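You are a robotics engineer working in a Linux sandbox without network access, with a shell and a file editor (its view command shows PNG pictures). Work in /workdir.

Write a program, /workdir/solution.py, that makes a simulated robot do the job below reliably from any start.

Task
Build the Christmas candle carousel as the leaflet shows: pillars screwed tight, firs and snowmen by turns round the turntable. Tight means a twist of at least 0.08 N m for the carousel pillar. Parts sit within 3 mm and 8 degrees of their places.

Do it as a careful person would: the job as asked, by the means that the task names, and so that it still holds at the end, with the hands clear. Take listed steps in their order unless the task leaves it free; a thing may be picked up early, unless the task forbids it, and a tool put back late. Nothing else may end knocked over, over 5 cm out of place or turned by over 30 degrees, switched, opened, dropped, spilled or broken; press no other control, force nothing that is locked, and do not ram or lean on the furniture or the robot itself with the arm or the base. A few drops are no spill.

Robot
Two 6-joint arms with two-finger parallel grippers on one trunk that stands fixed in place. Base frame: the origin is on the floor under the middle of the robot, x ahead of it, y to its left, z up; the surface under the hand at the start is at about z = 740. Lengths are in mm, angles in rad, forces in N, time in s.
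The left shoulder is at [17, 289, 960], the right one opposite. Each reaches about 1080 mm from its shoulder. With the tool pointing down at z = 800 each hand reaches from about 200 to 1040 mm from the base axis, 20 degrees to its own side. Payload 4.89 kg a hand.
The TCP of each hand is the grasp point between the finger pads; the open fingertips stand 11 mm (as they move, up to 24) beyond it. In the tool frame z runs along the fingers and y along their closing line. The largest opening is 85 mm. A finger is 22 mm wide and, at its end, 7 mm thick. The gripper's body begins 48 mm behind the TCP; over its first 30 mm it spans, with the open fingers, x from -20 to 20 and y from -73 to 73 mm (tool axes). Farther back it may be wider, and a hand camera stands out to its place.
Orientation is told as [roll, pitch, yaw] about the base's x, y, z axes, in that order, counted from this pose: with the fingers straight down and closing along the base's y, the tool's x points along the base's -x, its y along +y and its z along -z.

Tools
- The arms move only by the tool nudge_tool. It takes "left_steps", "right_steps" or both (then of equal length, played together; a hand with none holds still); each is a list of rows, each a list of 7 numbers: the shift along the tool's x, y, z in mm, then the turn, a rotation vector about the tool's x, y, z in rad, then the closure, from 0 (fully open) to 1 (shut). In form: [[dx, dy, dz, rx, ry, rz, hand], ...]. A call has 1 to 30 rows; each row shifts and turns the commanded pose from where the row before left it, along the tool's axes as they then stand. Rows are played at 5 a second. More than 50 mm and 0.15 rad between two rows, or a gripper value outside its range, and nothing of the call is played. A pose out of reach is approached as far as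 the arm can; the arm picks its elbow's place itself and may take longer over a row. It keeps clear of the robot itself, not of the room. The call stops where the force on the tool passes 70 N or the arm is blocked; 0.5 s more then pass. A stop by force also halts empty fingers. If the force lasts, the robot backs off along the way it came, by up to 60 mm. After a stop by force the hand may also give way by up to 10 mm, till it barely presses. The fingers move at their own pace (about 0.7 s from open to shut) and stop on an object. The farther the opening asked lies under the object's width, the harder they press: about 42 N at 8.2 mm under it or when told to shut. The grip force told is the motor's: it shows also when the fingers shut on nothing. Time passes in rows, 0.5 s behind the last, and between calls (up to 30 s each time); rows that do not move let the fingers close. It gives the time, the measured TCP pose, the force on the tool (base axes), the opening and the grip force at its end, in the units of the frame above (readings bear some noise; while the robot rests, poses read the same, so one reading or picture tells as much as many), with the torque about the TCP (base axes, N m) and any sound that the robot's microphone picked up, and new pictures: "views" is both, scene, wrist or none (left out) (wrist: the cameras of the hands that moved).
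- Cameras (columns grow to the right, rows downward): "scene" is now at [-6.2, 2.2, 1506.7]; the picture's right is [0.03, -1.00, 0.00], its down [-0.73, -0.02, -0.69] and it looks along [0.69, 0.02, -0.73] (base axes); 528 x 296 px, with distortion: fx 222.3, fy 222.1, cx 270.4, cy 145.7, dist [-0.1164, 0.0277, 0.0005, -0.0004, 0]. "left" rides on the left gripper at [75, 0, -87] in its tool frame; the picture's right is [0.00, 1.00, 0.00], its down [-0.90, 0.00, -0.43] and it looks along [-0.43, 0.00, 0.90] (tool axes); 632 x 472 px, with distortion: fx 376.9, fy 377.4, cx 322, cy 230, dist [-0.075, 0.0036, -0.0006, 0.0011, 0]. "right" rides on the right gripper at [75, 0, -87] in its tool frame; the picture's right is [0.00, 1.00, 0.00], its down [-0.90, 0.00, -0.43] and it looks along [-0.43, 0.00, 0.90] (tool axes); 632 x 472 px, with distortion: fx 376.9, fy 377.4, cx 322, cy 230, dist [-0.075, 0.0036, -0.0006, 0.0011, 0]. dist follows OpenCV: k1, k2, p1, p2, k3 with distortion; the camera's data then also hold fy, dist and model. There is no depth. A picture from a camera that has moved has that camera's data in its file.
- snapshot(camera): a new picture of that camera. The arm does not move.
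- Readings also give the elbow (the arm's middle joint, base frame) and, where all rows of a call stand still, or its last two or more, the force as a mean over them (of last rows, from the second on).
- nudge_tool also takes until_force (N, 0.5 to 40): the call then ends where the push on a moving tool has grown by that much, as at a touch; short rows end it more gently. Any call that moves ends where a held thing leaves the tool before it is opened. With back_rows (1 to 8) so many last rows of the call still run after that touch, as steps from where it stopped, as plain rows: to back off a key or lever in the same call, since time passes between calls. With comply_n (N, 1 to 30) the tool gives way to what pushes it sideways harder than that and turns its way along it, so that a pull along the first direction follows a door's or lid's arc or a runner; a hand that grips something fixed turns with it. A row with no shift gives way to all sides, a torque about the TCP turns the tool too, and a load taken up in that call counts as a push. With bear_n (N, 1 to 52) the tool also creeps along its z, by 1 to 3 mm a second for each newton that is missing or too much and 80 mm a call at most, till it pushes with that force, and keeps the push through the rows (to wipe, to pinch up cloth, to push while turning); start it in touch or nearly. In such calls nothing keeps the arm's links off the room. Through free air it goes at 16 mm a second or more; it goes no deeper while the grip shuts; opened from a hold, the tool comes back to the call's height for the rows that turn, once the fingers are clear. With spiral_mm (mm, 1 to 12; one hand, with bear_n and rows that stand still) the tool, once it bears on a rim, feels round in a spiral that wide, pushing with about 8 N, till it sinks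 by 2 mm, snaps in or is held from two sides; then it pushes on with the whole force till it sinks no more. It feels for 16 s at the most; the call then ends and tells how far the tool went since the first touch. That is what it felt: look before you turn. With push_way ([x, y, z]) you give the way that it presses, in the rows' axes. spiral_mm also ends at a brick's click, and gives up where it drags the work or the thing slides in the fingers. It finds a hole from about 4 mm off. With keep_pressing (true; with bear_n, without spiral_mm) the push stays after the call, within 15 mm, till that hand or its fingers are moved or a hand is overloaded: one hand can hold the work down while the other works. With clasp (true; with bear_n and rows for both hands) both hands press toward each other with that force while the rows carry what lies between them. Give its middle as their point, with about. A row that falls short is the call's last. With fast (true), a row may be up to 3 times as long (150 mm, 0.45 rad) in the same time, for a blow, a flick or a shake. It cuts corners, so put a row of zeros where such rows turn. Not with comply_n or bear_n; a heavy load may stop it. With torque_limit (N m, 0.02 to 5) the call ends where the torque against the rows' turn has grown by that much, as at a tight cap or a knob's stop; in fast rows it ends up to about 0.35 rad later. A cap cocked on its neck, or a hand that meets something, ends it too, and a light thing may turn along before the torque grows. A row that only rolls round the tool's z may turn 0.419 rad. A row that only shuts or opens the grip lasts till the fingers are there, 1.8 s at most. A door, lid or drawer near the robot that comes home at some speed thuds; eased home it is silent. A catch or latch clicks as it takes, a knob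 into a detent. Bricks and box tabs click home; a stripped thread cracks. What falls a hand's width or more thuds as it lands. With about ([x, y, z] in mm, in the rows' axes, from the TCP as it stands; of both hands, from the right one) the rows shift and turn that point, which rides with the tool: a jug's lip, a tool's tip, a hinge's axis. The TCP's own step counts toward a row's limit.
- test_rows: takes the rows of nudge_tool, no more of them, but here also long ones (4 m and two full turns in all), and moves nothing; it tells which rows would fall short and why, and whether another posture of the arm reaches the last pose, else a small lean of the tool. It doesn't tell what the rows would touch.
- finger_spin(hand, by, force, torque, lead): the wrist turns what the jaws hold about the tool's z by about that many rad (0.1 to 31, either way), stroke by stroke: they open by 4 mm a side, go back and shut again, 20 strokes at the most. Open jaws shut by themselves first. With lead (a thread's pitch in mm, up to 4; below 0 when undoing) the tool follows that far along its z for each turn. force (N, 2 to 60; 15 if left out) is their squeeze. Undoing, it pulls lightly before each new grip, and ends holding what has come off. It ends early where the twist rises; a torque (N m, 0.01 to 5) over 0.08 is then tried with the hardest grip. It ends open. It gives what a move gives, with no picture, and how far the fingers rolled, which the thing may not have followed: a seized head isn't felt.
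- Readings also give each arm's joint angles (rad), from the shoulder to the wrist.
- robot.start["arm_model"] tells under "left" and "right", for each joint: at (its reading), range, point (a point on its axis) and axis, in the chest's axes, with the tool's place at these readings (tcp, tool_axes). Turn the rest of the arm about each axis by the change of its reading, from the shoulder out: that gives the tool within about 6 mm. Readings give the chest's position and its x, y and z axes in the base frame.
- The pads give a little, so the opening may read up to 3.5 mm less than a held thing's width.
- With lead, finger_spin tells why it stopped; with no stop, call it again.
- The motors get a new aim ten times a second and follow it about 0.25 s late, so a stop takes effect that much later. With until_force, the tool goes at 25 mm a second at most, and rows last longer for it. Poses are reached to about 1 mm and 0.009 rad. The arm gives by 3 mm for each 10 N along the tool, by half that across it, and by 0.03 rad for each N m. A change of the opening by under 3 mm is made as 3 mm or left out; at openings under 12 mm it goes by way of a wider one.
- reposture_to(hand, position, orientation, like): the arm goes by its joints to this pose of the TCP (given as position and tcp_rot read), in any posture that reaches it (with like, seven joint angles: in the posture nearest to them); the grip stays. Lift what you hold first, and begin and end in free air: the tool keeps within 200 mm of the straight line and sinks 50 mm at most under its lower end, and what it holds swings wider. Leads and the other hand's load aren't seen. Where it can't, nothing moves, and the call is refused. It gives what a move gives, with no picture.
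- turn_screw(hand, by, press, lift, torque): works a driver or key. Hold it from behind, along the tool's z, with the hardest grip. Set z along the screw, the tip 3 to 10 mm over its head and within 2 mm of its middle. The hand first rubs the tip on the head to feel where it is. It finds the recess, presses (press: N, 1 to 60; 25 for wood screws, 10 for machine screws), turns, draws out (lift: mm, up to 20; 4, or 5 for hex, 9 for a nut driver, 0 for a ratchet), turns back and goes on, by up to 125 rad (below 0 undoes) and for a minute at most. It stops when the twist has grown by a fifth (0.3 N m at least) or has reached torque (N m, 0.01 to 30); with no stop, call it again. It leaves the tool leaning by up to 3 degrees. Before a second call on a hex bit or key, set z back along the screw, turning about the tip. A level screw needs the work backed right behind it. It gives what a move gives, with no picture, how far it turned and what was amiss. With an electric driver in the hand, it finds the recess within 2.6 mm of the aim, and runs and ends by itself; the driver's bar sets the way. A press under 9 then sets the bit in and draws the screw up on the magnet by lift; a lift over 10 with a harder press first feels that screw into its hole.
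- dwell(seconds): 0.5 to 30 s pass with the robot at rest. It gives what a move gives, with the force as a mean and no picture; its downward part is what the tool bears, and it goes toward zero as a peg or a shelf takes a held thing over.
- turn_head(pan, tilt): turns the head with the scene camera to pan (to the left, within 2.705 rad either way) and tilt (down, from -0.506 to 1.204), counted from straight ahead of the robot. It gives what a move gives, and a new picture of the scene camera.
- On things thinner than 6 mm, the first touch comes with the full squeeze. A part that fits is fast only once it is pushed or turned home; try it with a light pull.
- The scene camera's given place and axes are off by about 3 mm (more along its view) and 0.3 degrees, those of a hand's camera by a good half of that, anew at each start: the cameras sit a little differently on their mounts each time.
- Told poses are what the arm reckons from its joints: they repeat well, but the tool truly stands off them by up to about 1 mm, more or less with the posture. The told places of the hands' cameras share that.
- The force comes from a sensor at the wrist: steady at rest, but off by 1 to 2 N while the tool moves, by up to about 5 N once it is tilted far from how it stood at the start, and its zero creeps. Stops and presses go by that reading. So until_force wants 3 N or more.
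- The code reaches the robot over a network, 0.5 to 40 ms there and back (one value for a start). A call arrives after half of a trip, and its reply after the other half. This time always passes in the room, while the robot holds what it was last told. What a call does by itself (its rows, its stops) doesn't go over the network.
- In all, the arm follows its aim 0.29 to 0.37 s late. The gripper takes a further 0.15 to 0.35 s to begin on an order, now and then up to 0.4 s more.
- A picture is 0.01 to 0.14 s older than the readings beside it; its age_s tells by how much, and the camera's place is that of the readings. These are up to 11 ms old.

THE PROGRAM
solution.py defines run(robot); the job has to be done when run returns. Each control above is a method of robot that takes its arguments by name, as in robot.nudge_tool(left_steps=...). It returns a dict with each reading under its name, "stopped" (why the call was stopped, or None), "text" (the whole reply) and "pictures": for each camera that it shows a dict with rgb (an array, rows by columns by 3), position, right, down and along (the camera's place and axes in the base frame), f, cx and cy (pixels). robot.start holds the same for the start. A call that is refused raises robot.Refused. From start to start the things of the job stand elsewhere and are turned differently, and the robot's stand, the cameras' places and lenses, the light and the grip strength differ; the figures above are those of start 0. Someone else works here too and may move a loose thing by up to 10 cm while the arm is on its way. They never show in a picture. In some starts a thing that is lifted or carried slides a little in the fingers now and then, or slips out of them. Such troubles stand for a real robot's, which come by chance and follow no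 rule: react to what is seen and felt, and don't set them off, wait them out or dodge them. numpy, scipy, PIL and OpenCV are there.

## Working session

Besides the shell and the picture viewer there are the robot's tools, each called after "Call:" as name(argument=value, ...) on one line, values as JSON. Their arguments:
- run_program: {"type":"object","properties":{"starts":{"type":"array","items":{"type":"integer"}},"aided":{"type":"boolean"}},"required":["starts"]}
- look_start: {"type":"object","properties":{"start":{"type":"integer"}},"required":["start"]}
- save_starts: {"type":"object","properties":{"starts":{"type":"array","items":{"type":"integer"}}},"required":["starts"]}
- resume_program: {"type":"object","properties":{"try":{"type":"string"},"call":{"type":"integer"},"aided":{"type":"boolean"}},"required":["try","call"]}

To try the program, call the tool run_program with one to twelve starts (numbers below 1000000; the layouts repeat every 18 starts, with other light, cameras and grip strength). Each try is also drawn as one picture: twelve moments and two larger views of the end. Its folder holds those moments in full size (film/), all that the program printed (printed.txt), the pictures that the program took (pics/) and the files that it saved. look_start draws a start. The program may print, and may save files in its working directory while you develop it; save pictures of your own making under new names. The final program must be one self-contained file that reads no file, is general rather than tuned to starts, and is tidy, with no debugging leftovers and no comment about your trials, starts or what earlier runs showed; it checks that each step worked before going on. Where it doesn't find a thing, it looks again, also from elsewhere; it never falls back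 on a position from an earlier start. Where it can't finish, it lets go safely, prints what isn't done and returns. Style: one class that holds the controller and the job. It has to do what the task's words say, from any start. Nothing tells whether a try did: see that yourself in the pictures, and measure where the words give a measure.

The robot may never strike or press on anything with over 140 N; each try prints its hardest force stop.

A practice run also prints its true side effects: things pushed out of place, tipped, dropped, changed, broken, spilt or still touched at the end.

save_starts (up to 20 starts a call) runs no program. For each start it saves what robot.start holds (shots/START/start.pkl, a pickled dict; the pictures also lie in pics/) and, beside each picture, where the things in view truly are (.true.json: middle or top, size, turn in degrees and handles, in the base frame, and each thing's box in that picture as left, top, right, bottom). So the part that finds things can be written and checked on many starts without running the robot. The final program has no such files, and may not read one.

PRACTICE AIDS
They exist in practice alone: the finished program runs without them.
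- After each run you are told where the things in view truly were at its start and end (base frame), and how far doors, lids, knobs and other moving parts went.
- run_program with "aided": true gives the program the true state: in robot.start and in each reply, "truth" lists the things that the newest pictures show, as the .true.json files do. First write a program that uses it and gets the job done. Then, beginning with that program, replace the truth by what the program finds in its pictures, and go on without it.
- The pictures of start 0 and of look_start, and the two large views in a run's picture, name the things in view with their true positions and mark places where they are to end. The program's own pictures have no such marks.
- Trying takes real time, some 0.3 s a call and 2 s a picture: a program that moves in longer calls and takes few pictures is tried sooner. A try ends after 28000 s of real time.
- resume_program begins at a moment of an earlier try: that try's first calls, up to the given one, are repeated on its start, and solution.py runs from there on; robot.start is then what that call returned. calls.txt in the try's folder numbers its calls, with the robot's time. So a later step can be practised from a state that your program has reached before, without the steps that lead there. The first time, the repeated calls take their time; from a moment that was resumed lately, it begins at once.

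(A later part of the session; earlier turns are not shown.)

```bash
cd /workdir; cp dev/a_head.py dev/old_a3.py; cp dev/b_class.py dev/old_b3.py; grep -E "SETBACK|identify|FAILED|in_place|!!" runs/018_start*/log.txt | cut -c1-260
```

```text
runs/018_start54/log.txt: 328  658.0    !! ['the right tool went since the first touch: [-1.2, 1.4, -12.8]', 'stopped in row 2 (right hand): it sank and bears again, or is held from two sides; the commanded pose is now the measured one'] candle from [565.7, -4
runs/018_start54/log.txt: 414  834.9    in_place candle 0.48 {'out': 0.48, 'no': 76} true d[1.1, 0.8, 0.2] z758.0 tilt0 yaw57.0
runs/018_start55/log.txt: 417  853.3    in_place candle 0.41 {'out': 0.41, 'no': 86} true d[0.2, -0.6, 0.3] z758.0 tilt0 yaw-98.0
runs/018_start58/log.txt: 179  352.9    !! ['heard: thud', 'stopped in row 11 (right hand): the held thing left the tool; the commanded pose is now the measured one'] snowman from [849.8, -47.7, 740.0] at [807.3, -23.7, 1036.4]
runs/018_start58/log.txt: 179  358.1    SETBACK the snowman slipped out
runs/018_start58/log.txt: 212  425.1      identify snowman [843.4, -51.0, 752.6] True mid [845.0, -49.9, 751.0] lean 90.0 bearing 95.23 sup 0.89 true d[-0.1, -0.4, -0.0] z737.0 tilt90 yaw5.0
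runs/018_start58/log.txt: 268  545.4        !! ['the right forearm leant on something, up to 76 N', 'hardest press of base, trunk or arm so far: 74 N', 'stops so far: 1', 'stopped in row 22 (right hand): the arm was blocked (forearm on something o snowman from
runs/018_start58/log.txt: 269  551.0        !! ['hardest press of base, trunk or arm so far: 74 N', 'stops so far: 1']
runs/018_start58/log.txt: 270  552.2        !! ['hardest press of base, trunk or arm so far: 74 N', 'stops so far: 1']
runs/018_start58/log.txt: 271  554.0      !! ['hardest press of base, trunk or arm so far: 74 N', 'stops so far: 1']
runs/018_start58/log.txt: 272  555.5      !! ['hardest press of base, trunk or arm so far: 74 N', 'stops so far: 1']
runs/018_start58/log.txt: 274  561.3      !! ['hardest press of base, trunk or arm so far: 74 N', 'stops so far: 1']
runs/018_start58/log.txt: 275  562.6      !! ['hardest press of base, trunk or arm so far: 74 N', 'stops so far: 1']
runs/018_start58/log.txt: 276  565.9      !! ['hardest press of base, trunk or arm so far: 74 N', 'stops so far: 1']
runs/018_start58/log.txt: 277  567.1      !! ['hardest press of base, trunk or arm so far: 74 N', 'stops so far: 1']
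runs/018_start58/log.txt: 278  570.3      !! ['hardest press of base, trunk or arm so far: 74 N', 'stops so far: 1']
runs/018_start58/log.txt: 279  571.3      !! ['hardest press of base, trunk or arm so far: 74 N', 'stops so far: 1']
runs/018_start58/log.txt: 280  572.5      !! ['hardest press of base, trunk or arm so far: 74 N', 'stops so far: 1']
runs/018_start58/log.txt: 282  574.1    !! ['hardest press of base, trunk or arm so far: 74 N', 'stops so far: 1']
runs/018_start58/log.txt: 283  578.8    !! ['hardest press of base, trunk or arm so far: 74 N', 'stops so far: 1']
runs/018_start58/log.txt: 285  580.0    !! ['hardest press of base, trunk or arm so far: 74 N', 'stops so far: 1']
runs/018_start58/log.txt: 286  581.2    !! ['hardest press of base, trunk or arm so far: 74 N', 'stops so far: 1']
runs/018_start58/log.txt: 287  584.4    !! ['hardest press of base, trunk or arm so far: 74 N', 'stops so far: 1']
runs/018_start58/log.txt: 288  585.6    !! ['hardest press of base, trunk or arm so far: 74 N', 'stops so far: 1'] snowman from [598.3, -33.1, 740.0] at [591.5, -35.7, 817.8]
runs/018_start58/log.txt: 290  587.2    !! ['hardest press of base, trunk or arm so far: 74 N', 'stops so far: 1'] snowman from [598.3, -33.1, 740.0] at [674.7, 69.2, 837.2]
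runs/018_start58/log.txt: 292  590.8    !! ['hardest press of base, trunk or arm so far: 74 N', 'stops so far: 1'] snowman from [598.3, -33.1, 740.0] at [674.5, 68.4, 817.8]
runs/018_start58/log.txt: 293  592.8    !! ['hardest press of base, trunk or arm so far: 74 N', 'stops so far: 1'] snowman from [598.3, -33.1, 740.0] at [674.5, 69.6, 817.9]
runs/018_start58/log.txt: 294  593.8    !! ['hardest press of base, trunk or arm so far: 74 N', 'stops so far: 1'] snowman from [598.3, -33.1, 740.0] at [674.0, 69.6, 804.2]
runs/018_start58/log.txt: 295  597.7    !! ['hardest press of base, trunk or arm so far: 74 N', 'stops so far: 1']
runs/018_start58/log.txt: 296  598.9    !! ['hardest press of base, trunk or arm so far: 74 N', 'stops so far: 1']
runs/018_start58/log.txt: 298  600.5      !! ['hardest press of base, trunk or arm so far: 74 N', 'stops so far: 1']
runs/018_start58/log.txt: 299  602.2      !! ['hardest press of base, trunk or arm so far: 74 N', 'stops so far: 1']
runs/018_start58/log.txt: 301  606.4      !! ['hardest press of base, trunk or arm so far: 74 N', 'stops so far: 1']
runs/018_start58/log.txt: 302  607.7      !! ['hardest press of base, trunk or arm so far: 74 N', 'stops so far: 1']
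runs/018_start58/log.txt: 303  610.7      !! ['hardest press of base, trunk or arm so far: 74 N', 'stops so far: 1']
runs/018_start58/log.txt: 304  612.1      !! ['hardest press of base, trunk or arm so far: 74 N', 'stops so far: 1']
runs/018_start58/log.txt: 305  615.3      !! ['hardest press of base, trunk or arm so far: 74 N', 'stops so far: 1']
runs/018_start58/log.txt: 306  616.3      !! ['hardest press of base, trunk or arm so far: 74 N', 'stops so far: 1']
runs/018_start58/log.txt: 307  617.5      !! ['hardest press of base, trunk or arm so far: 74 N', 'stops so far: 1']
runs/018_start58/log.txt: 309  619.1    !! ['hardest press of base, trunk or arm so far: 74 N', 'stops so far: 1']
runs/018_start58/log.txt: 310  624.3    !! ['hardest press of base, trunk or arm so far: 74 N', 'stops so far: 1']
runs/018_start58/log.txt: 312  625.5    !! ['hardest press of base, trunk or arm so far: 74 N', 'stops so far: 1']
runs/018_start58/log.txt: 313  626.7    !! ['hardest press of base, trunk or arm so far: 74 N', 'stops so far: 1']
runs/018_start58/log.txt: 314  629.9    !! ['hardest press of base, trunk or arm so far: 74 N', 'stops so far: 1']
runs/018_start58/log.txt: 315  631.3    !! ['hardest press of base, trunk or arm so far: 74 N', 'stops so far: 1'] fir from [715.1, -327.0, 740.0] at [707.4, -327.2, 817.8]
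runs/018_start58/log.txt: 317  632.9    !! ['hardest press of base, trunk or arm so far: 74 N', 'stops so far: 1'] fir from [715.1, -327.0, 740.0] at [676.0, 69.0, 866.3]
runs/018_start58/log.txt: 318  642.0    !! ['hardest press of base, trunk or arm so far: 74 N', 'stops so far: 1'] fir from [715.1, -327.0, 740.0] at [675.6, 69.1, 837.9]
runs/018_start58/log.txt: 320  643.1    !! ['hardest press of base, trunk or arm so far: 74 N', 'stops so far: 1'] fir from [715.1, -327.0, 740.0] at [674.7, 70.2, 818.9]
runs/018_start58/log.txt: 321  645.1    !! ['hardest press of base, trunk or arm so far: 74 N', 'stops so far: 1'] fir from [715.1, -327.0, 740.0] at [674.4, 70.7, 804.4]
runs/018_start58/log.txt: 322  649.3    !! ['hardest press of base, trunk or arm so far: 74 N', 'stops so far: 1']
runs/018_start58/log.txt: 323  650.5    !! ['hardest press of base, trunk or arm so far: 74 N', 'stops so far: 1']
runs/018_start58/log.txt: 325  652.1    !! ['hardest press of base, trunk or arm so far: 74 N', 'stops so far: 1']
runs/018_start58/log.txt: 326  658.2    !! ['hardest press of base, trunk or arm so far: 74 N', 'stops so far: 1']
runs/018_start58/log.txt: 327  663.9    !! ['hardest press of base, trunk or arm so far: 74 N', 'stops so far: 1']
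runs/018_start58/log.txt: 329  665.3    !! ['hardest press of base, trunk or arm so far: 74 N', 'stops so far: 1']
runs/018_start58/log.txt: 330  666.5    !! ['hardest press of base, trunk or arm so far: 74 N', 'stops so far: 1']
runs/018_start58/log.txt: 331  669.3    !! ['hardest press of base, trunk or arm so far: 74 N', 'stops so far: 1']
runs/018_start58/log.txt: 332  670.3    !! ['hardest press of base, trunk or arm so far: 74 N', 'stops so far: 1']
runs/018_start58/log.txt: 333  671.5    !! ['hardest press of base, trunk or arm so far: 74 N', 'stops so far: 1'] candle from [726.1, -127.4, 740.0] at [724.4, -127.3, 832.4]
runs/018_start58/log.txt: 335  673.1    !! ['hardest press of base, trunk or arm so far: 74 N', 'stops so far: 1'] candle from [726.1, -127.4, 740.0] at [769.7, 113.0, 848.9]
runs/018_start58/log.txt: 337  680.9    !! ['hardest press of base, trunk or arm so far: 74 N', 'stops so far: 1'] candle from [726.1, -127.4, 740.0] at [770.7, 112.9, 831.6]
runs/018_start58/log.txt: 338  682.8    !! ['hardest press of base, trunk or arm so far: 74 N', 'stops so far: 1'] candle from [726.1, -127.4, 740.0] at [770.9, 112.9, 823.6]
runs/018_start58/log.txt: 339  685.4    !! ['hardest press of base, trunk or arm so far: 74 N', 'stops so far: 1'] candle from [726.1, -127.4, 740.0] at [770.7, 112.8, 823.3]
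runs/018_start58/log.txt: 340  687.6    !! ['the left tool went since the first touch: [-2.6, -0.4, -0.1]', 'hardest press of base, trunk or arm so far: 74 N', 'stops so far: 1'] candle from [726.1, -127.4, 740.0] at [768.1, 112.3, 812.3]
runs/018_start58/log.txt: 341  705.7    !! ['hardest press of base, trunk or arm so far: 74 N', 'stops so far: 1']
runs/018_start58/log.txt: 342  707.3    !! ['hardest press of base, trunk or arm so far: 74 N', 'stops so far: 1']
runs/018_start58/log.txt: 344  708.9    !! ['hardest press of base, trunk or arm so far: 74 N', 'stops so far: 1']
runs/018_start58/log.txt: 345  715.6    !! ['hardest press of base, trunk or arm so far: 74 N', 'stops so far: 1']
runs/018_start58/log.txt: 347  716.8    !! ['hardest press of base, trunk or arm so far: 74 N', 'stops so far: 1']
runs/018_start58/log.txt: 348  718.0    !! ['hardest press of base, trunk or arm so far: 74 N', 'stops so far: 1']
runs/018_start58/log.txt: 349  720.8    !! ['hardest press of base, trunk or arm so far: 74 N', 'stops so far: 1']
runs/018_start58/log.txt: 350  721.8    !! ['hardest press of base, trunk or arm so far: 74 N', 'stops so far: 1']
runs/018_start58/log.txt: 351  723.0    !! ['hardest press of base, trunk or arm so far: 74 N', 'stops so far: 1'] candle from [497.1, -148.5, 740.0] at [497.3, -147.2, 831.3]
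runs/018_start58/log.txt: 353  724.7    !! ['hardest press of base, trunk or arm so far: 74 N', 'stops so far: 1'] candle from [497.1, -148.5, 740.0] at [760.2, 10.2, 846.7]
runs/018_start58/log.txt: 355  732.4    !! ['hardest press of base, trunk or arm so far: 74 N', 'stops so far: 1'] candle from [497.1, -148.5, 740.0] at [761.1, 11.1, 830.4]
runs/018_start58/log.txt: 356  734.6    !! ['hardest press of base, trunk or arm so far: 74 N', 'stops so far: 1'] candle from [497.1, -148.5, 740.0] at [761.8, 10.6, 811.8]
runs/018_start58/log.txt: 357  739.8    !! ['hardest press of base, trunk or arm so far: 74 N', 'stops so far: 1']
runs/018_start58/log.txt: 358  741.0    !! ['hardest press of base, trunk or arm so far: 74 N', 'stops so far: 1']
runs/018_start58/log.txt: 360  742.6    !! ['hardest press of base, trunk or arm so far: 74 N', 'stops so far: 1']
runs/018_start58/log.txt: 361  747.5    !! ['hardest press of base, trunk or arm so far: 74 N', 'stops so far: 1']
runs/018_start58/log.txt: 363  748.5    !! ['hardest press of base, trunk or arm so far: 74 N', 'stops so far: 1']
runs/018_start58/log.txt: 364  749.7    !! ['hardest press of base, trunk or arm so far: 74 N', 'stops so far: 1']
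runs/018_start58/log.txt: 365  752.5    !! ['hardest press of base, trunk or arm so far: 74 N', 'stops so far: 1']
runs/018_start58/log.txt: 366  753.7    !! ['hardest press of base, trunk or arm so far: 74 N', 'stops so far: 1'] candle from [609.7, -270.6, 740.0] at [609.1, -269.6, 832.5]
runs/018_start58/log.txt: 368  755.4    !! ['hardest press of base, trunk or arm so far: 74 N', 'stops so far: 1'] candle from [609.7, -270.6, 740.0] at [667.3, 119.4, 848.9]
runs/018_start58/log.txt: 370  762.2    !! ['hardest press of base, trunk or arm so far: 74 N', 'stops so far: 1'] candle from [609.7, -270.6, 740.0] at [665.3, 119.4, 832.0]
runs/018_start58/log.txt: 371  764.3    !! ['hardest press of base, trunk or arm so far: 74 N', 'stops so far: 1'] candle from [609.7, -270.6, 740.0] at [665.4, 119.5, 812.3]
runs/018_start58/log.txt: 372  769.3    !! ['hardest press of base, trunk or arm so far: 74 N', 'stops so far: 1']
runs/018_start58/log.txt: 373  770.6    !! ['hardest press of base, trunk or arm so far: 74 N', 'stops so far: 1']
runs/018_start58/log.txt: 375  772.2    !! ['hardest press of base, trunk or arm so far: 74 N', 'stops so far: 1']
runs/018_start58/log.txt: 376  774.4    !! ['hardest press of base, trunk or arm so far: 74 N', 'stops so far: 1']
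runs/018_start58/log.txt: 377  778.9    !! ['hardest press of base, trunk or arm so far: 74 N', 'stops so far: 1']
runs/018_start58/log.txt: 379  782.1    !! ['hardest press of base, trunk or arm so far: 74 N', 'stops so far: 1']
runs/018_start58/log.txt: 380  783.3    !! ['hardest press of base, trunk or arm so far: 74 N', 'stops so far: 1']
runs/018_start58/log.txt: 381  786.1    !! ['hardest press of base, trunk or arm so far: 74 N', 'stops so far: 1']
runs/018_start58/log.txt: 382  787.5    !! ['hardest press of base, trunk or arm so far: 74 N', 'stops so far: 1'] candle from [621.7, -358.7, 740.0] at [621.0, -358.6, 832.2]
runs/018_start58/log.txt: 384  789.1    !! ['hardest press of base, trunk or arm so far: 74 N', 'stops so far: 1'] candle from [621.7, -358.7, 740.0] at [658.6, 16.9, 852.1]
runs/018_start58/log.txt: 386  795.1    !! ['hardest press of base, trunk or arm so far: 74 N', 'stops so far: 1'] candle from [621.7, -358.7, 740.0] at [657.6, 17.9, 831.8]
runs/018_start58/log.txt: 387  797.2    !! ['hardest press of base, trunk or arm so far: 74 N', 'stops so far: 1'] candle from [621.7, -358.7, 740.0] at [657.9, 18.3, 823.0]
runs/018_start58/log.txt: 388  800.2    !! ['hardest press of base, trunk or arm so far: 74 N', 'stops so far: 1'] candle from [621.7, -358.7, 740.0] at [658.1, 18.5, 812.2]
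runs/018_start58/log.txt: 389  802.4    !! ['hardest press of base, trunk or arm so far: 74 N', 'stops so far: 1']
runs/018_start58/log.txt: 390  804.0    !! ['hardest press of base, trunk or arm so far: 74 N', 'stops so far: 1']
runs/018_start58/log.txt: 392  805.6    !! ['hardest press of base, trunk or arm so far: 74 N', 'stops so far: 1']
runs/018_start58/log.txt: 393  810.0    !! ['hardest press of base, trunk or arm so far: 74 N', 'stops so far: 1']
runs/018_start58/log.txt: 395  811.2    !! ['hardest press of base, trunk or arm so far: 74 N', 'stops so far: 1']
runs/018_start58/log.txt: 396  812.4    !! ['hardest press of base, trunk or arm so far: 74 N', 'stops so far: 1']
runs/018_start58/log.txt: 397  816.2    !! ['hardest press of base, trunk or arm so far: 74 N', 'stops so far: 1']
runs/018_start58/log.txt: 398  817.8    !! ['hardest press of base, trunk or arm so far: 74 N', 'stops so far: 1'] bridge from [531.3, 67.8, 740.0] at [545.9, 93.3, 802.9]
runs/018_start58/log.txt: 400  819.4    !! ['hardest press of base, trunk or arm so far: 74 N', 'stops so far: 1'] bridge from [531.3, 67.8, 740.0] at [714.1, 96.0, 1001.2]
runs/018_start58/log.txt: 402  825.5    !! ['hardest press of base, trunk or arm so far: 74 N', 'stops so far: 1'] bridge from [531.3, 67.8, 740.0] at [714.5, 95.0, 982.2]
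runs/018_start58/log.txt: 403  829.0    !! ['hardest press of base, trunk or arm so far: 74 N', 'stops so far: 1'] bridge from [531.3, 67.8, 740.0] at [714.6, 95.1, 972.1]
runs/018_start58/log.txt: 404  831.6    !! ['hardest press of base, trunk or arm so far: 74 N', 'stops so far: 1'] bridge from [531.3, 67.8, 740.0] at [714.5, 95.2, 938.1]
runs/018_start58/log.txt: 405  834.0    !! ['hardest press of base, trunk or arm so far: 74 N', 'stops so far: 1'] bridge from [531.3, 67.8, 740.0] at [714.8, 95.4, 908.5]
runs/018_start58/log.txt: 406  840.6    !! ['hardest press of base, trunk or arm so far: 74 N', 'stops so far: 1'] bridge from [531.3, 67.8, 740.0] at [714.9, 95.4, 908.3]
runs/018_start58/log.txt: 407  841.9    !! ['hardest press of base, trunk or arm so far: 74 N', 'stops so far: 1']
runs/018_start58/log.txt: 408  843.1    !! ['hardest press of base, trunk or arm so far: 74 N', 'stops so far: 1']
runs/018_start58/log.txt: 410  844.3    !! ['hardest press of base, trunk or arm so far: 74 N', 'stops so far: 1']
runs/018_start58/log.txt: 411  850.5    !! ['hardest press of base, trunk or arm so far: 74 N', 'stops so far: 1']
runs/018_start58/log.txt: 412  855.0    !! ['hardest press of base, trunk or arm so far: 74 N', 'stops so far: 1']
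runs/018_start58/log.txt: 414  856.2    !! ['hardest press of base, trunk or arm so far: 74 N', 'stops so far: 1']
runs/018_start58/log.txt: 415  857.3    !! ['hardest press of base, trunk or arm so far: 74 N', 'stops so far: 1']
runs/018_start58/log.txt: 416  860.7    !! ['hardest press of base, trunk or arm so far: 74 N', 'stops so far: 1']
runs/018_start58/log.txt: 417  862.1    !! ['hardest press of base, trunk or arm so far: 74 N', 'stops so far: 1'] finial from [830.6, 226.3, 740.0] at [830.7, 225.9, 810.0]
runs/018_start58/log.txt: 419  863.8    !! ['hardest press of base, trunk or arm so far: 74 N', 'stops so far: 1'] finial from [830.6, 226.3, 740.0] at [718.2, 131.9, 963.8]
runs/018_start58/log.txt: 421  869.5    !! ['hardest press of base, trunk or arm so far: 74 N', 'stops so far: 1'] finial from [830.6, 226.3, 740.0] at [716.0, 128.9, 944.6]
runs/018_start58/log.txt: 422  871.6    !! ['hardest press of base, trunk or arm so far: 74 N', 'stops so far: 1'] finial from [830.6, 226.3, 740.0] at [717.3, 129.2, 944.0]
runs/018_start58/log.txt: 423  872.6    !! ['hardest press of base, trunk or arm so far: 74 N', 'stops so far: 1'] finial from [830.6, 226.3, 740.0] at [716.3, 128.9, 944.3]
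runs/018_start58/log.txt: 424  873.6    !! ['hardest press of base, trunk or arm so far: 74 N', 'stops so far: 1'] finial from [830.6, 226.3, 740.0] at [716.9, 129.4, 937.2]
runs/018_start58/log.txt: 425  876.1    !! ['hardest press of base, trunk or arm so far: 74 N', 'stops so far: 1'] finial from [830.6, 226.3, 740.0] at [717.1, 129.6, 931.0]
runs/018_start58/log.txt: 426  878.4    !! ['the left tool went since the first touch: [2.6, 10.1, -0.9]', 'hardest press of base, trunk or arm so far: 74 N', 'stops so far: 1'] finial from [830.6, 226.3, 740.0] at [720.0, 139.7, 926.1]
runs/018_start58/log.txt: 427  892.0    !! ['hardest press of base, trunk or arm so far: 74 N', 'stops so far: 1']
runs/018_start58/log.txt: 428  893.8    !! ['hardest press of base, trunk or arm so far: 74 N', 'stops so far: 1']
runs/018_start58/log.txt: 430  895.2    !! ['hardest press of base, trunk or arm so far: 74 N', 'stops so far: 1']
runs/018_start58/log.txt: 431  901.2    !! ['hardest press of base, trunk or arm so far: 74 N', 'stops so far: 1']
runs/018_start58/log.txt: 433  902.6    !! ['hardest press of base, trunk or arm so far: 74 N', 'stops so far: 1']
runs/018_start58/log.txt: 434  903.8    !! ['hardest press of base, trunk or arm so far: 74 N', 'stops so far: 1']
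runs/018_start58/log.txt: 435  907.2    !! ['hardest press of base, trunk or arm so far: 74 N', 'stops so far: 1']
runs/018_start58/log.txt: 436  908.4    !! ['hardest press of base, trunk or arm so far: 74 N', 'stops so far: 1'] finial from [817.0, 377.9, 740.0] at [817.0, 377.8, 810.6]
runs/018_start58/log.txt: 438  910.0    !! ['hardest press of base, trunk or arm so far: 74 N', 'stops so far: 1'] finial from [817.0, 377.9, 740.0] at [692.1, 9.5, 962.2]
runs/018_start58/log.txt: 440  917.3    !! ['hardest press of base, trunk or arm so far: 74 N', 'stops so far: 1'] finial from [817.0, 377.9, 740.0] at [690.9, 12.1, 943.8]
runs/018_start58/log.txt: 441  919.2    !! ['hardest press of base, trunk or arm so far: 74 N', 'stops so far: 1'] finial from [817.0, 377.9, 740.0] at [690.9, 11.1, 942.6]
runs/018_start58/log.txt: 442  920.2    !! ['hardest press of base, trunk or arm so far: 74 N', 'stops so far: 1'] finial from [817.0, 377.9, 740.0] at [691.0, 11.2, 927.5]
runs/018_start58/log.txt: 443  924.6    !! ['hardest press of base, trunk or arm so far: 74 N', 'stops so far: 1'] finial from [817.0, 377.9, 740.0] at [691.1, 11.2, 927.4]
runs/018_start58/log.txt: 444  926.8    !! ['hardest press of base, trunk or arm so far: 74 N', 'stops so far: 1']
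runs/018_start58/log.txt: 445  928.5    !! ['hardest press of base, trunk or arm so far: 74 N', 'stops so far: 1']
runs/018_start58/log.txt: 447  929.9    !! ['hardest press of base, trunk or arm so far: 74 N', 'stops so far: 1']
runs/018_start58/log.txt: 448  934.5    !! ['hardest press of base, trunk or arm so far: 74 N', 'stops so far: 1']
runs/018_start58/log.txt: 450  936.1    !! ['hardest press of base, trunk or arm so far: 74 N', 'stops so far: 1']
runs/018_start58/log.txt: 451  938.1    !! ['hardest press of base, trunk or arm so far: 74 N', 'stops so far: 1']
runs/018_start58/log.txt: 453  941.2    !! ['hardest press of base, trunk or arm so far: 74 N', 'stops so far: 1']
runs/018_start58/log.txt: 454  942.3    !! ['hardest press of base, trunk or arm so far: 74 N', 'stops so far: 1']
runs/018_start58/log.txt: 455  945.3    !! ['hardest press of base, trunk or arm so far: 74 N', 'stops so far: 1']
runs/018_start58/log.txt: 456  946.5    !! ['hardest press of base, trunk or arm so far: 74 N', 'stops so far: 1'] fan from [642.9, 334.5, 740.0] at [639.3, 333.9, 824.5]
runs/018_start58/log.txt: 458  948.2    !! ['hardest press of base, trunk or arm so far: 74 N', 'stops so far: 1'] fan from [642.9, 334.5, 740.0] at [701.6, 76.0, 1020.4]
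runs/018_start58/log.txt: 460  953.3    !! ['hardest press of base, trunk or arm so far: 74 N', 'stops so far: 1'] fan from [642.9, 334.5, 740.0] at [701.7, 77.4, 1003.9]
runs/018_start58/log.txt: 461  955.3    !! ['hardest press of base, trunk or arm so far: 74 N', 'stops so far: 1'] fan from [642.9, 334.5, 740.0] at [702.2, 77.7, 977.4]
runs/018_start58/log.txt: 462  961.9    !! ['hardest press of base, trunk or arm so far: 74 N', 'stops so far: 1']
runs/018_start58/log.txt: 463  963.1    !! ['hardest press of base, trunk or arm so far: 74 N', 'stops so far: 1']
runs/018_start58/log.txt: 465  964.5    !! ['hardest press of base, trunk or arm so far: 74 N', 'stops so far: 1']
runs/018_start58/log.txt: 466  968.2    !! ['hardest press of base, trunk or arm so far: 74 N', 'stops so far: 1']
runs/018_start58/log.txt: 468  969.9    !! ['hardest press of base, trunk or arm so far: 74 N', 'stops so far: 1']
runs/018_start58/log.txt: 470  973.3    !! ['hardest press of base, trunk or arm so far: 74 N', 'stops so far: 1']
runs/018_start58/log.txt: 471  976.3    in_place candle 0.55 {'out': 0.55, 'no': 96} true d[0.5, 1.0, 0.2] z758.0 tilt0 yaw-48.0
runs/018_start58/log.txt: 472  976.3    !! ['hardest press of base, trunk or arm so far: 74 N', 'stops so far: 1']
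runs/018_start58/log.txt: 473  983.0    !! ['hardest press of base, trunk or arm so far: 74 N', 'stops so far: 1']
runs/018_start59/log.txt: 417  844.6    in_place candle 0.42 {'out': 0.42, 'no': 83} true d[1.0, 0.7, 0.3] z758.0 tilt0 yaw-134.0
runs/018_start60/log.txt: 359  733.0    in_place bridge 0.51 {'out': 0.51, 'no': 410} true d[-0.6, -1.2, -0.3] z883.0 tilt0 yaw-4.0
runs/018_start60/log.txt: 378  770.6    SETBACK the finial is not where it was seen
runs/018_start60/log.txt: 411  834.0    identify finial [520.0, -155.0, 754.4] True mid [520.6, -156.2, 754.4] lean 0.0 bearing 0.0 sup 0.95 true d[0.4, 0.2, -0.4] z740.0 tilt0 yaw89.0
runs/018_start62/log.txt: 320  655.5    SETBACK the base is not where it was seen
runs/018_start62/log.txt: 361  747.0    SETBACK the base is not where it was seen
runs/018_start62/log.txt: 421  876.6    !! ['the right tool went since the first touch: [0.0, 0.7, -10.9]', 'stopped in row 2 (right hand): it sank and bears again, or is held from two sides; the commanded pose is now the measured one'] candle from [651.4, -29
runs/018_start62/log.txt: 479 1001.6    in_place bridge 0.42 {'out': 0.42, 'no': 413} true d[-0.5, 1.5, -0.4] z883.0 tilt0 yaw-17.0
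runs/018_start62/log.txt: 518 1074.5    !! ['the right tool went since the first touch: [-0.8, -0.5, -10.4]', 'stopped in row 2 (right hand): it sank and bears again, or is held from two sides; the commanded pose is now the measured one'] finial from [593.8, 4
runs/018_start66/log.txt: 365  711.8    !! ['the right tool went since the first touch: [-0.7, -0.7, -10.5]', 'stopped in row 2 (right hand): it sank and bears again, or is held from two sides; the commanded pose is now the measured one'] finial from [573.9, 6
runs/018_start66/log.txt: 393  766.5    SETBACK the fan is not where it was seen
runs/018_start66/log.txt: 425  821.2    identify fan [672.5, 290.0, 770.2] True mid [671.5, 291.5, 770.2] lean 0.0 bearing 0.0 sup 0.6 true d[-0.5, -1.5, 0.0] z740.0 tilt0 yaw-160.0
runs/018_start66/log.txt: 449  870.9    in_place fir 0.55 {'out': 0.55, 'no': 67} true d[0.5, 1.4, 0.0] z766.0 tilt0 yaw46.0
runs/018_start67/log.txt:  43   91.3    !! ['stopped in row 13 (left hand): the held thing left the tool; the commanded pose is now the measured one'] pillar from [874.4, 186.0, 740.0] at [886.2, 46.2, 922.0]
runs/018_start67/log.txt:  43   95.0    SETBACK the pillar slipped out
runs/018_start67/log.txt:  68  145.2      identify pillar [818.4, 71.1, 769.5] True mid [818.7, 70.6, 770.5] lean 90.0 bearing 174.32 sup 0.85 true d[-0.0, 0.5, -0.5] z752.0 tilt90 yaw-96.0
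runs/018_start67/log.txt: 228  481.7    SETBACK the turntable slipped out
runs/018_start67/log.txt: 229  481.7    !! ['stopped in row 3 (right hand): the held thing left the tool; the commanded pose is now the measured one']
runs/018_start67/log.txt: 229  482.6    SETBACK the right hand was stopped on its way
runs/018_start67/log.txt: 262  546.3    identify turntable [847.5, -207.5, 833.8] True mid [845.5, -209.0, 833.8] lean 0.0 bearing 0.0 sup 0.97 true d[0.5, -0.0, 0.1] z740.0 tilt0 yaw77.0
runs/018_start67/log.txt: 471  967.1    !! ['the left tool went since the first touch: [0.5, -0.3, -0.2]', 'stopped in row 2 (left hand): it sank and bears again, or is held from two sides; the commanded pose is now the measured one'] bridge from [617.8, 84.9,
runs/018_start67/log.txt: 474  979.6    in_place bridge 0.45 {'out': 0.45, 'no': 406} true d[-0.0, 0.5, -0.5] z883.0 tilt0 yaw170.0
runs/018_start67/log.txt: 537 1098.1    in_place candle 0.51 {'out': 0.51, 'no': 75} true d[-0.5, 0.4, 0.3] z758.0 tilt0 yaw168.0
runs/018_start69/log.txt: 333  670.5    !! ['the right tool went since the first touch: [0.5, 1.1, -11.3]', 'stopped in row 2 (right hand): it sank and bears again, or is held from two sides; the commanded pose is now the measured one'] candle from [645.8, -21
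runs/018_start70/log.txt: 388  784.0    !! ['the right tool went since the first touch: [2.3, -2.2, 0.4]'] bridge from [656.4, -93.0, 740.0] at [795.2, -59.2, 909.3]
runs/018_start70/log.txt: 422  869.0    !! ['the left tool went since the first touch: [-0.5, -0.5, -9.9]', 'stopped in row 2 (left hand): it sank and bears again, or is held from two sides; the commanded pose is now the measured one'] finial from [601.4, 20.1
runs/018_start70/log.txt: 453  930.2    in_place candle 0.45 {'out': 0.45, 'no': 122} true d[-1.1, -0.0, 0.3] z758.0 tilt0 yaw135.0
runs/018_start71/log.txt: 356  754.3    !! ['the left tool went since the first touch: [1.8, 1.2, -0.1]'] candle from [745.5, -238.2, 740.0] at [806.1, 114.6, 812.2]
runs/018_start71/log.txt: 374  807.0    !! ['the right tool went since the first touch: [-5.1, -4.1, -0.1]'] candle from [794.7, -268.9, 740.0] at [774.7, 11.0, 812.3]
```

```bash
cd /workdir; cat dev/a_head.py | sed -n 1,360p
```

```text
"""Builds the Christmas candle carousel in the order of its leaflet.

Lengths are in mm and angles in rad, in the robot's base frame. A hand's pose is (x, y, z, yaw, tilt): its fingers
always close along a level line, and it leans by tilt so that it points along the heading yaw.
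"""
from contextlib import suppress
from itertools import product
from types import SimpleNamespace as Bag

import cv2
import numpy as np
from scipy import ndimage, optimize, spatial
from scipy.spatial.transform import Rotation

UP = np.array([0.0, 0.0, 1.0])
SIDE = {'left': 1, 'right': -1}
TABLE = 740.0
CELL = 2.5
WIDEST = 85.3
CAMERA = np.array([75.0, 0.0, -87.0])
CLEAR_SIGHT = np.array([-0.284, 0.0, 0.959])
LONGEST_SPAN = 810.0
STUD, CUP, SOCKET = 66.0, 72.0, 32.0
RACK_FLOOR = 4.0
THREAD = 8 * np.pi
TIGHT = 0.1
LONGEST_SLIDE = 16.0
BASE_SHIFT = 30.0
MOST_STEPS, MOST_FAILURES = 80, 7
LYING_TILTS = (0.8, -0.95, 0.95, 0.65, -1.15, 1.25, 1.57, -1.57)

# profile: (radius, height) from foot to top. looks: rings (colour, height, inner and outer radius) that mark the part.
# grip: the height at which it is held, which then lies reach beyond the TCP; width: the opening there.
# lying: the (height, width) of grips for when it has fallen over.
# entry: the height over the table at which its foot meets what takes it; seat: where the foot comes to rest.
PARTS = {
    'base': Bag(count=1, colour='brown', profile=[(91.5, 0), (92, 14), (88, 18)],
                looks=[('brown', 18, 50, 58), ('brown', 18, 84, 88), ('table', 0, 98, 106)],
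                grip=26, reach=19, width=24.3, tilts=(0, 0.15)),
    'fan': Bag(count=1, colour='knob', profile=[(10.8, 20), (10.8, 37), (8, 40)],
               looks=[('red', 30, 0, 6), ('red', 38, 0, 5), ('wood', 10, 22, 28), ('table', 0, 84, 90)],
               grip=30, reach=17, width=21.6, tilts=(0.2, 0, 0.35, 0.5), lying=(), entry=211, seat=191),
    'turntable': Bag(count=1, colour='wood',
                     profile=[(46.6, 0), (46.8, 6), (8.2, 6), (8.2, 97), (5, 100), (2.3, 100), (2.3, 189.7)],
                     looks=[('wood', 6, 38, 43), ('wood', 6, 14, 24), ('wood', 50, 0, 4), ('wood', 90, 0, 4),
                            ('table', 0, 50, 56)],
                     grip=172, reach=5, width=4.7, tilts=(0, 0.15, 0.3, 0.45, 0.6),
                     lying=((80, 16.4), (55, 16.4)), entry=30, seat=21),
    'bridge': Bag(count=1, colour='brown', looks=[('brown', 11, 0, 9)],
                  grip=7, reach=18, width=24.1, tilts=(0, 0.15, 0.3, 0.45, -0.2, -0.4), lying=(), entry=211, seat=143.5),
    'pillar': Bag(count=2, colour='wood',
                  profile=[(12.4, 0), (12.5, 16), (9.5, 22), (9.5, 114), (12, 119), (11.9, 126), (4, 126), (4, 148), (3, 149)],
                  looks=[('wood', 10, 0, 9), ('wood', 50, 0, 6), ('wood', 85, 0, 6), ('wood', 120, 0, 7), ('table', 0, 17, 23)],
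                  grip=122.5, reach=5, width=23.8, tilts=(0, 0.15, 0.3, 0.45, 0.6),
                  lying=((72, 19), (96, 19), (48, 19), (122, 23.8)), entry=30, seat=22),
    'candle': Bag(count=4, colour='red', profile=[(7.9, 0), (8, 53), (3, 61.5)],
                  looks=[('red', 20, 0, 5), ('red', 32, 0, 5), ('red', 50, 0, 5)],
                  grip=42, reach=12, width=15.6, tilts=(0.1, 0, 0.2, 0.3, 0.4, 0.5, 0.6, -0.2),
                  lying=((36, 15.6), (46, 15.6), (22, 15.6)), entry=31, seat=18),
    'fir': Bag(count=2, colour='green',
               profile=[(9.7, 0), (9.7, 16), (11.8, 17), (7.3, 29), (9.4, 30), (5, 42), (6.5, 43), (2.8, 56)],
               looks=[('green', 8, 0, 6), ('green', 20, 0, 7), ('green', 45, 0, 3), ('table', 0, 15, 20)],
               grip=23, reach=18, width=23.8, tilts=(0.4, 0.5, 0.3, 0.6, 0.2), lying=((19, 23),), entry=33, seat=26),
    'snowman': Bag(count=2, colour='plain',
                   profile=[(9.9, 0), (10, 10), (9.3, 11), (11, 17), (11, 25), (7.2, 30), (7.2, 33), (8.2, 37), (8.2, 41),
                            (6.5, 44), (8.6, 44), (8.6, 46), (5.5, 46), (5.5, 54)],
                   looks=[('plain', 8, 0, 7), ('plain', 22, 0, 8), ('plain', 44, 0, 4), ('table', 0, 14, 22)],
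                   grip=23, reach=18, width=21.6, tilts=(0.4, 0.5, 0.3, 0.6, 0.2), lying=((21, 21.6),), entry=33, seat=26),
    'finial': Bag(count=2, colour='red', profile=[(9.9, 0), (9.9, 15), (9, 19.5), (7.2, 23), (3.2, 27.5), (0.5, 28.7)],
                  looks=[('red', 6, 0, 7), ('red', 20, 0, 5), ('table', 0, 14, 19)],
                  grip=14, reach=18, width=19.4, tilts=(0.2, 0, 0.35, 0.5, 0.6), lying=((12, 19.4),), entry=167, seat=155),
}


class Setback(Exception):
    """A step did not work out."""


# ---- Geometry

def unit(v):
    return v / (np.linalg.norm(v, axis=-1, keepdims=True) + 1e-12)


def dot(a, b):
    return (a * b).sum(-1)


def length(v):
    return np.sqrt(dot(v, v))


def turn(vector):
    return Rotation.from_rotvec(vector).as_matrix()


def turn_of(matrix):
    return Rotation.from_matrix(matrix).as_rotvec()


def heading(angle):
    return np.stack([np.cos(angle), np.sin(angle), np.zeros_like(angle, dtype=float)], -1)


def yaw_of(part):
    return bearing(part.axes[:, 0])


def lean_of(part):
    return np.arccos(np.clip(part.axes[2, 2], -1, 1))


def stands(part):
    return lean_of(part) < 0.1


def long_axis(part):
    return part.axes[:, 0 if part.kind == 'bridge' else 2]


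def bearing(vector):
    return np.arctan2(vector[1], vector[0])


def wrap(angle, period=2 * np.pi):
    return (angle + period / 2) % period - period / 2


def circle(radius, count):
    return radius * heading(np.arange(count) * 2 * np.pi / count)


def placed(part, points):
    return part.foot + points @ part.axes.T


def shifted(part, change, pivot):
    """A copy of the part, shifted by change[:3] and turned by change[3:] about the pivot."""
    spin = turn(change[3:])
    return Bag(kind=part.kind, foot=pivot + spin @ (part.foot - pivot) + change[:3], axes=spin @ part.axes)


def surface_rings(kind):
    """The part's surface as a stack of rings of points, in its own frame."""
    if kind == 'bridge':
        half = np.vstack([np.linspace([-82, -12, 0], [82, -12, 0], 111), np.linspace([82, -12, 0], [82, 12, 0], 17)])
        return np.array([np.vstack([half, -half]) + h * UP for h in np.linspace(0, 12, 9)])
    profile = np.array(PARTS[kind].profile, float)
    steps = [np.linspace(a, b, int(abs(b[1] - a[1]) / 1.2) + 1, endpoint=False) for a, b in zip(profile, profile[1:])]
    count = 48 if profile[:, 0].max() < 20 else 160
    return np.array([circle(r, count) + h * UP for r, h in np.vstack([*steps, profile[-1:]])])


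def filling_balls(kind):
    """Balls (x, y, z, radius) that fill the part, in its own frame."""
    if kind == 'bridge':
        return np.array([[x, y, 6, 7.5] for x in np.linspace(-76, 76, 20) for y in (-6, 6)])
    discs = {'base': [(83, 9, 9), (60, 9, 9), (35, 9, 9), (10, 9, 9)], 'turntable': [(41, 6, 6), (22, 6, 6)],
             'fan': [(68, 11, 10), (48, 11, 10), (28, 11, 10)]}.get(kind, [])
    balls = [[*(p + h * UP), size] for radius, h, size in discs for p in circle(radius, int(radius * 0.5))]
    if kind == 'base':
        return np.array(balls + [[*(p + 20 * UP), 12] for p in circle(CUP, 8)[1::2]])
    radius, height = np.array([(r, h) for r, h in PARTS[kind].profile if r < 20]).T
    for h in np.arange(height[0] + 7, height[-1] - 1, 4.0):
        balls.append([0, 0, h, min(np.interp(h + np.array([-2, 0, 2]), height, radius).max(), height[-1] + 2 - h)])
    return np.array(balls)


RINGS = {kind: surface_rings(kind) for kind in PARTS}
BALLS = {kind: filling_balls(kind) for kind in PARTS}
HOLES = np.array([circle(radius, 24) + [x, 0, 12] for x, radius in ((-STUD, 4.7), (0, 3.5), (STUD, 4.7))])
MIDDLE = {kind: RINGS[kind][..., 2].mean() * UP for kind in PARTS}


def balls_of(part):
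    return np.c_[placed(part, BALLS[part.kind][:, :3]), BALLS[part.kind][:, 3]]


def all_balls(parts):
    return np.vstack([np.zeros((0, 4)), *map(balls_of, parts)])


def middle_of(part):
    return placed(part, MIDDLE[part.kind])


def top_of(part):
    return placed(part, RINGS[part.kind])[..., 2].max()


def resting(kind, axes, spot):
    """Such a part with its middle over the spot and its lowest point at the spot's height."""
    lowest = min((RINGS[kind] @ axes[2]).min(), 0)
    return Bag(kind=kind, foot=spot - axes @ MIDDLE[kind] * [1, 1, 0] - lowest * UP, axes=axes, place=None)


# ---- The robot's shape and reach

def hand_axes(yaw, tilt):
    ahead, c, s = heading(yaw), np.cos(tilt)[..., None], np.sin(tilt)[..., None]
    return np.stack([-c * ahead - s * UP, heading(yaw + np.pi / 2), s * ahead - c * UP], -1)


def hand_poses(point, in_tool, yaws, tilts):
    """The poses that put a point of the tool frame at a point of the room."""
    yaws, tilts = np.broadcast_arrays(np.atleast_1d(yaws).astype(float), tilts)
    return np.c_[point - hand_axes(yaws, tilts) @ in_tool, yaws, tilts]


def grips_for(part, to_mount):
    """The ways to hold the part, best first. A grip's tilt is the hand's when the part is upright."""
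    spec, lean = PARTS[part.kind], lean_of(part)
    if lean > 0.8:
        return [Bag(height=height, offset=0, width=width, tilt=tilt, rank=rank + number,
                    in_tool=np.array([9 * np.sin(tilt - np.sign(tilt) * lean), 0, 21]))
                for rank, tilt in enumerate(LYING_TILTS) for number, (height, width) in enumerate(spec.lying)]
    offsets = (0,) if part.kind != 'bridge' else (30, -30) if to_mount else (0, 40, -40, 72, -72)
    return [Bag(height=spec.grip, offset=offset, width=spec.width, tilt=tilt, rank=rank, in_tool=spec.reach * UP)
            for rank, tilt in enumerate(spec.tilts) for offset in offsets]


def grip_poses(part, grip, yaws):
    """The poses in which a hand has the part by this grip."""
    ahead = heading(np.atleast_1d(yaws))
    point = placed(part, grip.height * UP) - grip.offset * np.sign(ahead @ part.axes[:, :1]) * part.axes[:, 0]
    return hand_poses(point, grip.in_tool, yaws, grip.tilt - np.arctan2(ahead @ part.axes[:, 2], part.axes[2, 2]))


def hand_boxes(opening):
    """Boxes (low and high corner, tool frame) round one finger's four links and round the gripper's body."""
    y = opening / 2
    tip = np.sqrt(57.2 ** 2 - (y - 5.2) ** 2) - 33.2
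    wide = 64 + 0.26 * y
    return np.array([[[-11, y, tip - 6], [11, y + 8, tip]],
                     [[-11.5, y, tip - 34], [11.5, y + 13.5, tip - 6]],
                     [[-14, y, tip - 56], [14, y + 31, tip - 32]],
                     [[-18, y * 0.6, -52], [18, y * 0.65 + 48, max(tip - 54, -50)]],
                     [[-20, -wide, -100], [20, wide, -49]],
                     [[-53, -17, -120], [-20, 17, -83]],
                     [[64, -16, -118], [99, 16, -83]],
                     [[20, -16, -128], [70, 16, -98]]])


def corners(boxes):
    return boxes[:, np.indices((2, 2, 2)).reshape(3, -1).T, np.arange(3)]


def arm_shape(hand, poses):
    """Where the arm's joints are at these poses, and whether it reaches them."""
    axes = hand_axes(poses[:, 3], poses[:, 4])
    along = axes[:, :, 2]
    shoulder = np.array([60.0, 420.0 * SIDE[hand], 960.0])
    wrist = poses[:, :3] - 242 * along
    x, y, _ = (wrist - shoulder).T
    azimuth = np.arctan2(y, x) + SIDE[hand] * np.arcsin(134 / np.maximum(np.hypot(x, y), 135))
    ahead, across = heading(azimuth), heading(azimuth + np.pi / 2)
    link = unit(np.cross(along, across))
    knuckle = wrist - 100 * link
    out, rise = dot(knuckle - shoulder, ahead), knuckle[:, 2] - shoulder[2]
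    span = np.hypot(out, rise)
    lift = np.arctan2(rise, out) + np.arccos(np.clip((span ** 2 + 425 ** 2 - 392 ** 2) / (2 * 425 * span), -1, 1))
    elbow = shoulder + 425 * (np.cos(lift)[:, None] * ahead + np.sin(lift)[:, None] * UP)
    forearm = shoulder + out[:, None] * ahead + rise[:, None] * UP
    roll = np.arctan2(dot(axes[:, :, 1], link), -dot(axes[:, :, 0], link))
    tubes = [(wrist + 127 * along, wrist - 20 * along, 41), (wrist, knuckle, 44), (knuckle, forearm, 50), (forearm, elbow, 52)]
    return Bag(axes=axes, azimuth=azimuth, span=span, out=out, rise=rise, tubes=tubes,
               reaches=(span < LONGEST_SPAN) & (span > 250) & (abs(roll) < 2.95) & (abs(dot(along, across)) < 0.85))


def unwound(hand, poses):
    """The same poses, with their yaw counted the way the wrist can get there."""
    poses = np.array(poses, float, ndmin=2)
    azimuth = arm_shape(hand, poses).azimuth
    poses[:, 3] = azimuth + wrap(poses[:, 3] - azimuth)
    return poses


def within_reach(hand, poses):
    """The poses, drawn toward the shoulder where they lie too far out."""
    poses = np.array(poses, float, ndmin=2)
    for _ in range(2):
        arm = arm_shape(hand, poses)
        excess = arm.out - np.sqrt(np.maximum((LONGEST_SPAN - 1) ** 2 - arm.rise ** 2, 0))
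        poses[:, :3] -= np.maximum(excess, 0)[:, None] * heading(arm.azimuth)
    return poses


def raised(poses, height):
    return poses + np.multiply.outer(height, [0, 0, 1, 0, 0])


def clearance(hand, poses, opening, balls, load=None):
    """How far the arm, the hand and its load (balls in the tool frame) stay from the table and the balls; -99 out of reach."""
    arm, boxes = arm_shape(hand, poses), hand_boxes(opening)
    gaps = poses[:, 2] + (arm.axes[:, 2] @ corners(boxes).reshape(-1, 3).T).min(1) - TABLE
    gaps = np.where(arm.reaches, np.where(gaps < 1, gaps, 4 * gaps), -99)
    for first in range(0, len(poses), 64):
        index = first + np.flatnonzero(arm.reaches[first:first + 64])
        if not len(index):
            continue
        for start, end, radius in arm.tubes:
            start, end = start[index, None], end[index, None]
            ends = np.vstack([start, end])[:, 0]
            near = balls[np.all((balls[:, :3] > ends.min(0) - 110) & (balls[:, :3] < ends.max(0) + 110), axis=1)]
            share = np.clip(dot(near[:, :3] - start, end - start) / dot(end - start, end - start), 0, 1)
            apart = length(near[:, :3] - start - share[..., None] * (end - start)) - near[:, 3] - radius
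            gaps[index] = np.minimum(gaps[index], apart.min(1, initial=60))
        tcp = poses[index, :3]
        near = balls[np.all((balls[:, :2] > tcp[:, :2].min(0) - 190) & (balls[:, :2] < tcp[:, :2].max(0) + 190), axis=1)]
        local = (near[:, :3] - tcp[:, None]) @ arm.axes[index]
        if load is not None and len(near):
            nearest, which = spatial.cKDTree(load[:, :3]).query(local, distance_upper_bound=70)
            apart = nearest - np.r_[load[:, 3], 0][which] - near[:, 3]
            gaps[index] = np.minimum(gaps[index], apart.min(1))
        local[..., 1] = abs(local[..., 1])
        for low, high in boxes:
            apart = length(local - np.clip(local, low, high)) - near[:, 3]
            gaps[index] = np.minimum(gaps[index], apart.min(1, initial=60))
    return gaps


def leg(hand, start, end, step, swing):
    """Poses from just after start to end, at most step and swing apart."""
    change = end - start
    count = int(max(1, np.ceil(length(change[:3]) / step), np.ceil(length(change[3:]) / swing)))
    return within_reach(hand, np.linspace(start, end, count + 1)[1:])


# ---- Pictures

def project(view, points):
    q = (points - view.p) @ view.R
    depth = np.maximum(q[..., 2], 1e-3)
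    x, y = np.clip(q[..., 0] / depth, -1.6, 1.6), np.clip(q[..., 1] / depth, -1.2, 1.2)
    k1, k2, p1, p2, k3 = view.dist
    r = x * x + y * y
    m = 1 + r * (k1 + r * (k2 + r * k3))
    return np.stack([x * m + 2 * p1 * x * y + p2 * (r + 2 * x * x),
                     y * m + p1 * (r + 2 * y * y) + 2 * p2 * x * y], -1) * view.f + view.c


def sample(image, uv):
    """The image's values at these pixels; zero outside it."""
    flat = uv.reshape(-1, 2).astype(np.float32)
    count = len(flat)
    flat = np.vstack([flat, np.zeros((256 - count % 256, 2), np.float32)]).reshape(-1, 256, 2)
    values = cv2.remap(image, flat, None, cv2.INTER_LINEAR).reshape(-1, *image.shape[2:])
    return values[:count].reshape(*uv.shape[:-1], *image.shape[2:])


def chroma(rgb):
    logs = np.log(cv2.GaussianBlur(rgb, (0, 0), 0.7) + 8)
    return logs[..., 0] - logs[..., 1], logs[..., 2] - logs[..., 1]


def colour_masks(rgb):
    u, v = chroma(rgb)
    light = rgb.mean(-1)
    warm = (u - v > 0.2) & (u > -0.1)
    red = (u > 0.62) & (v > -0.33)
```

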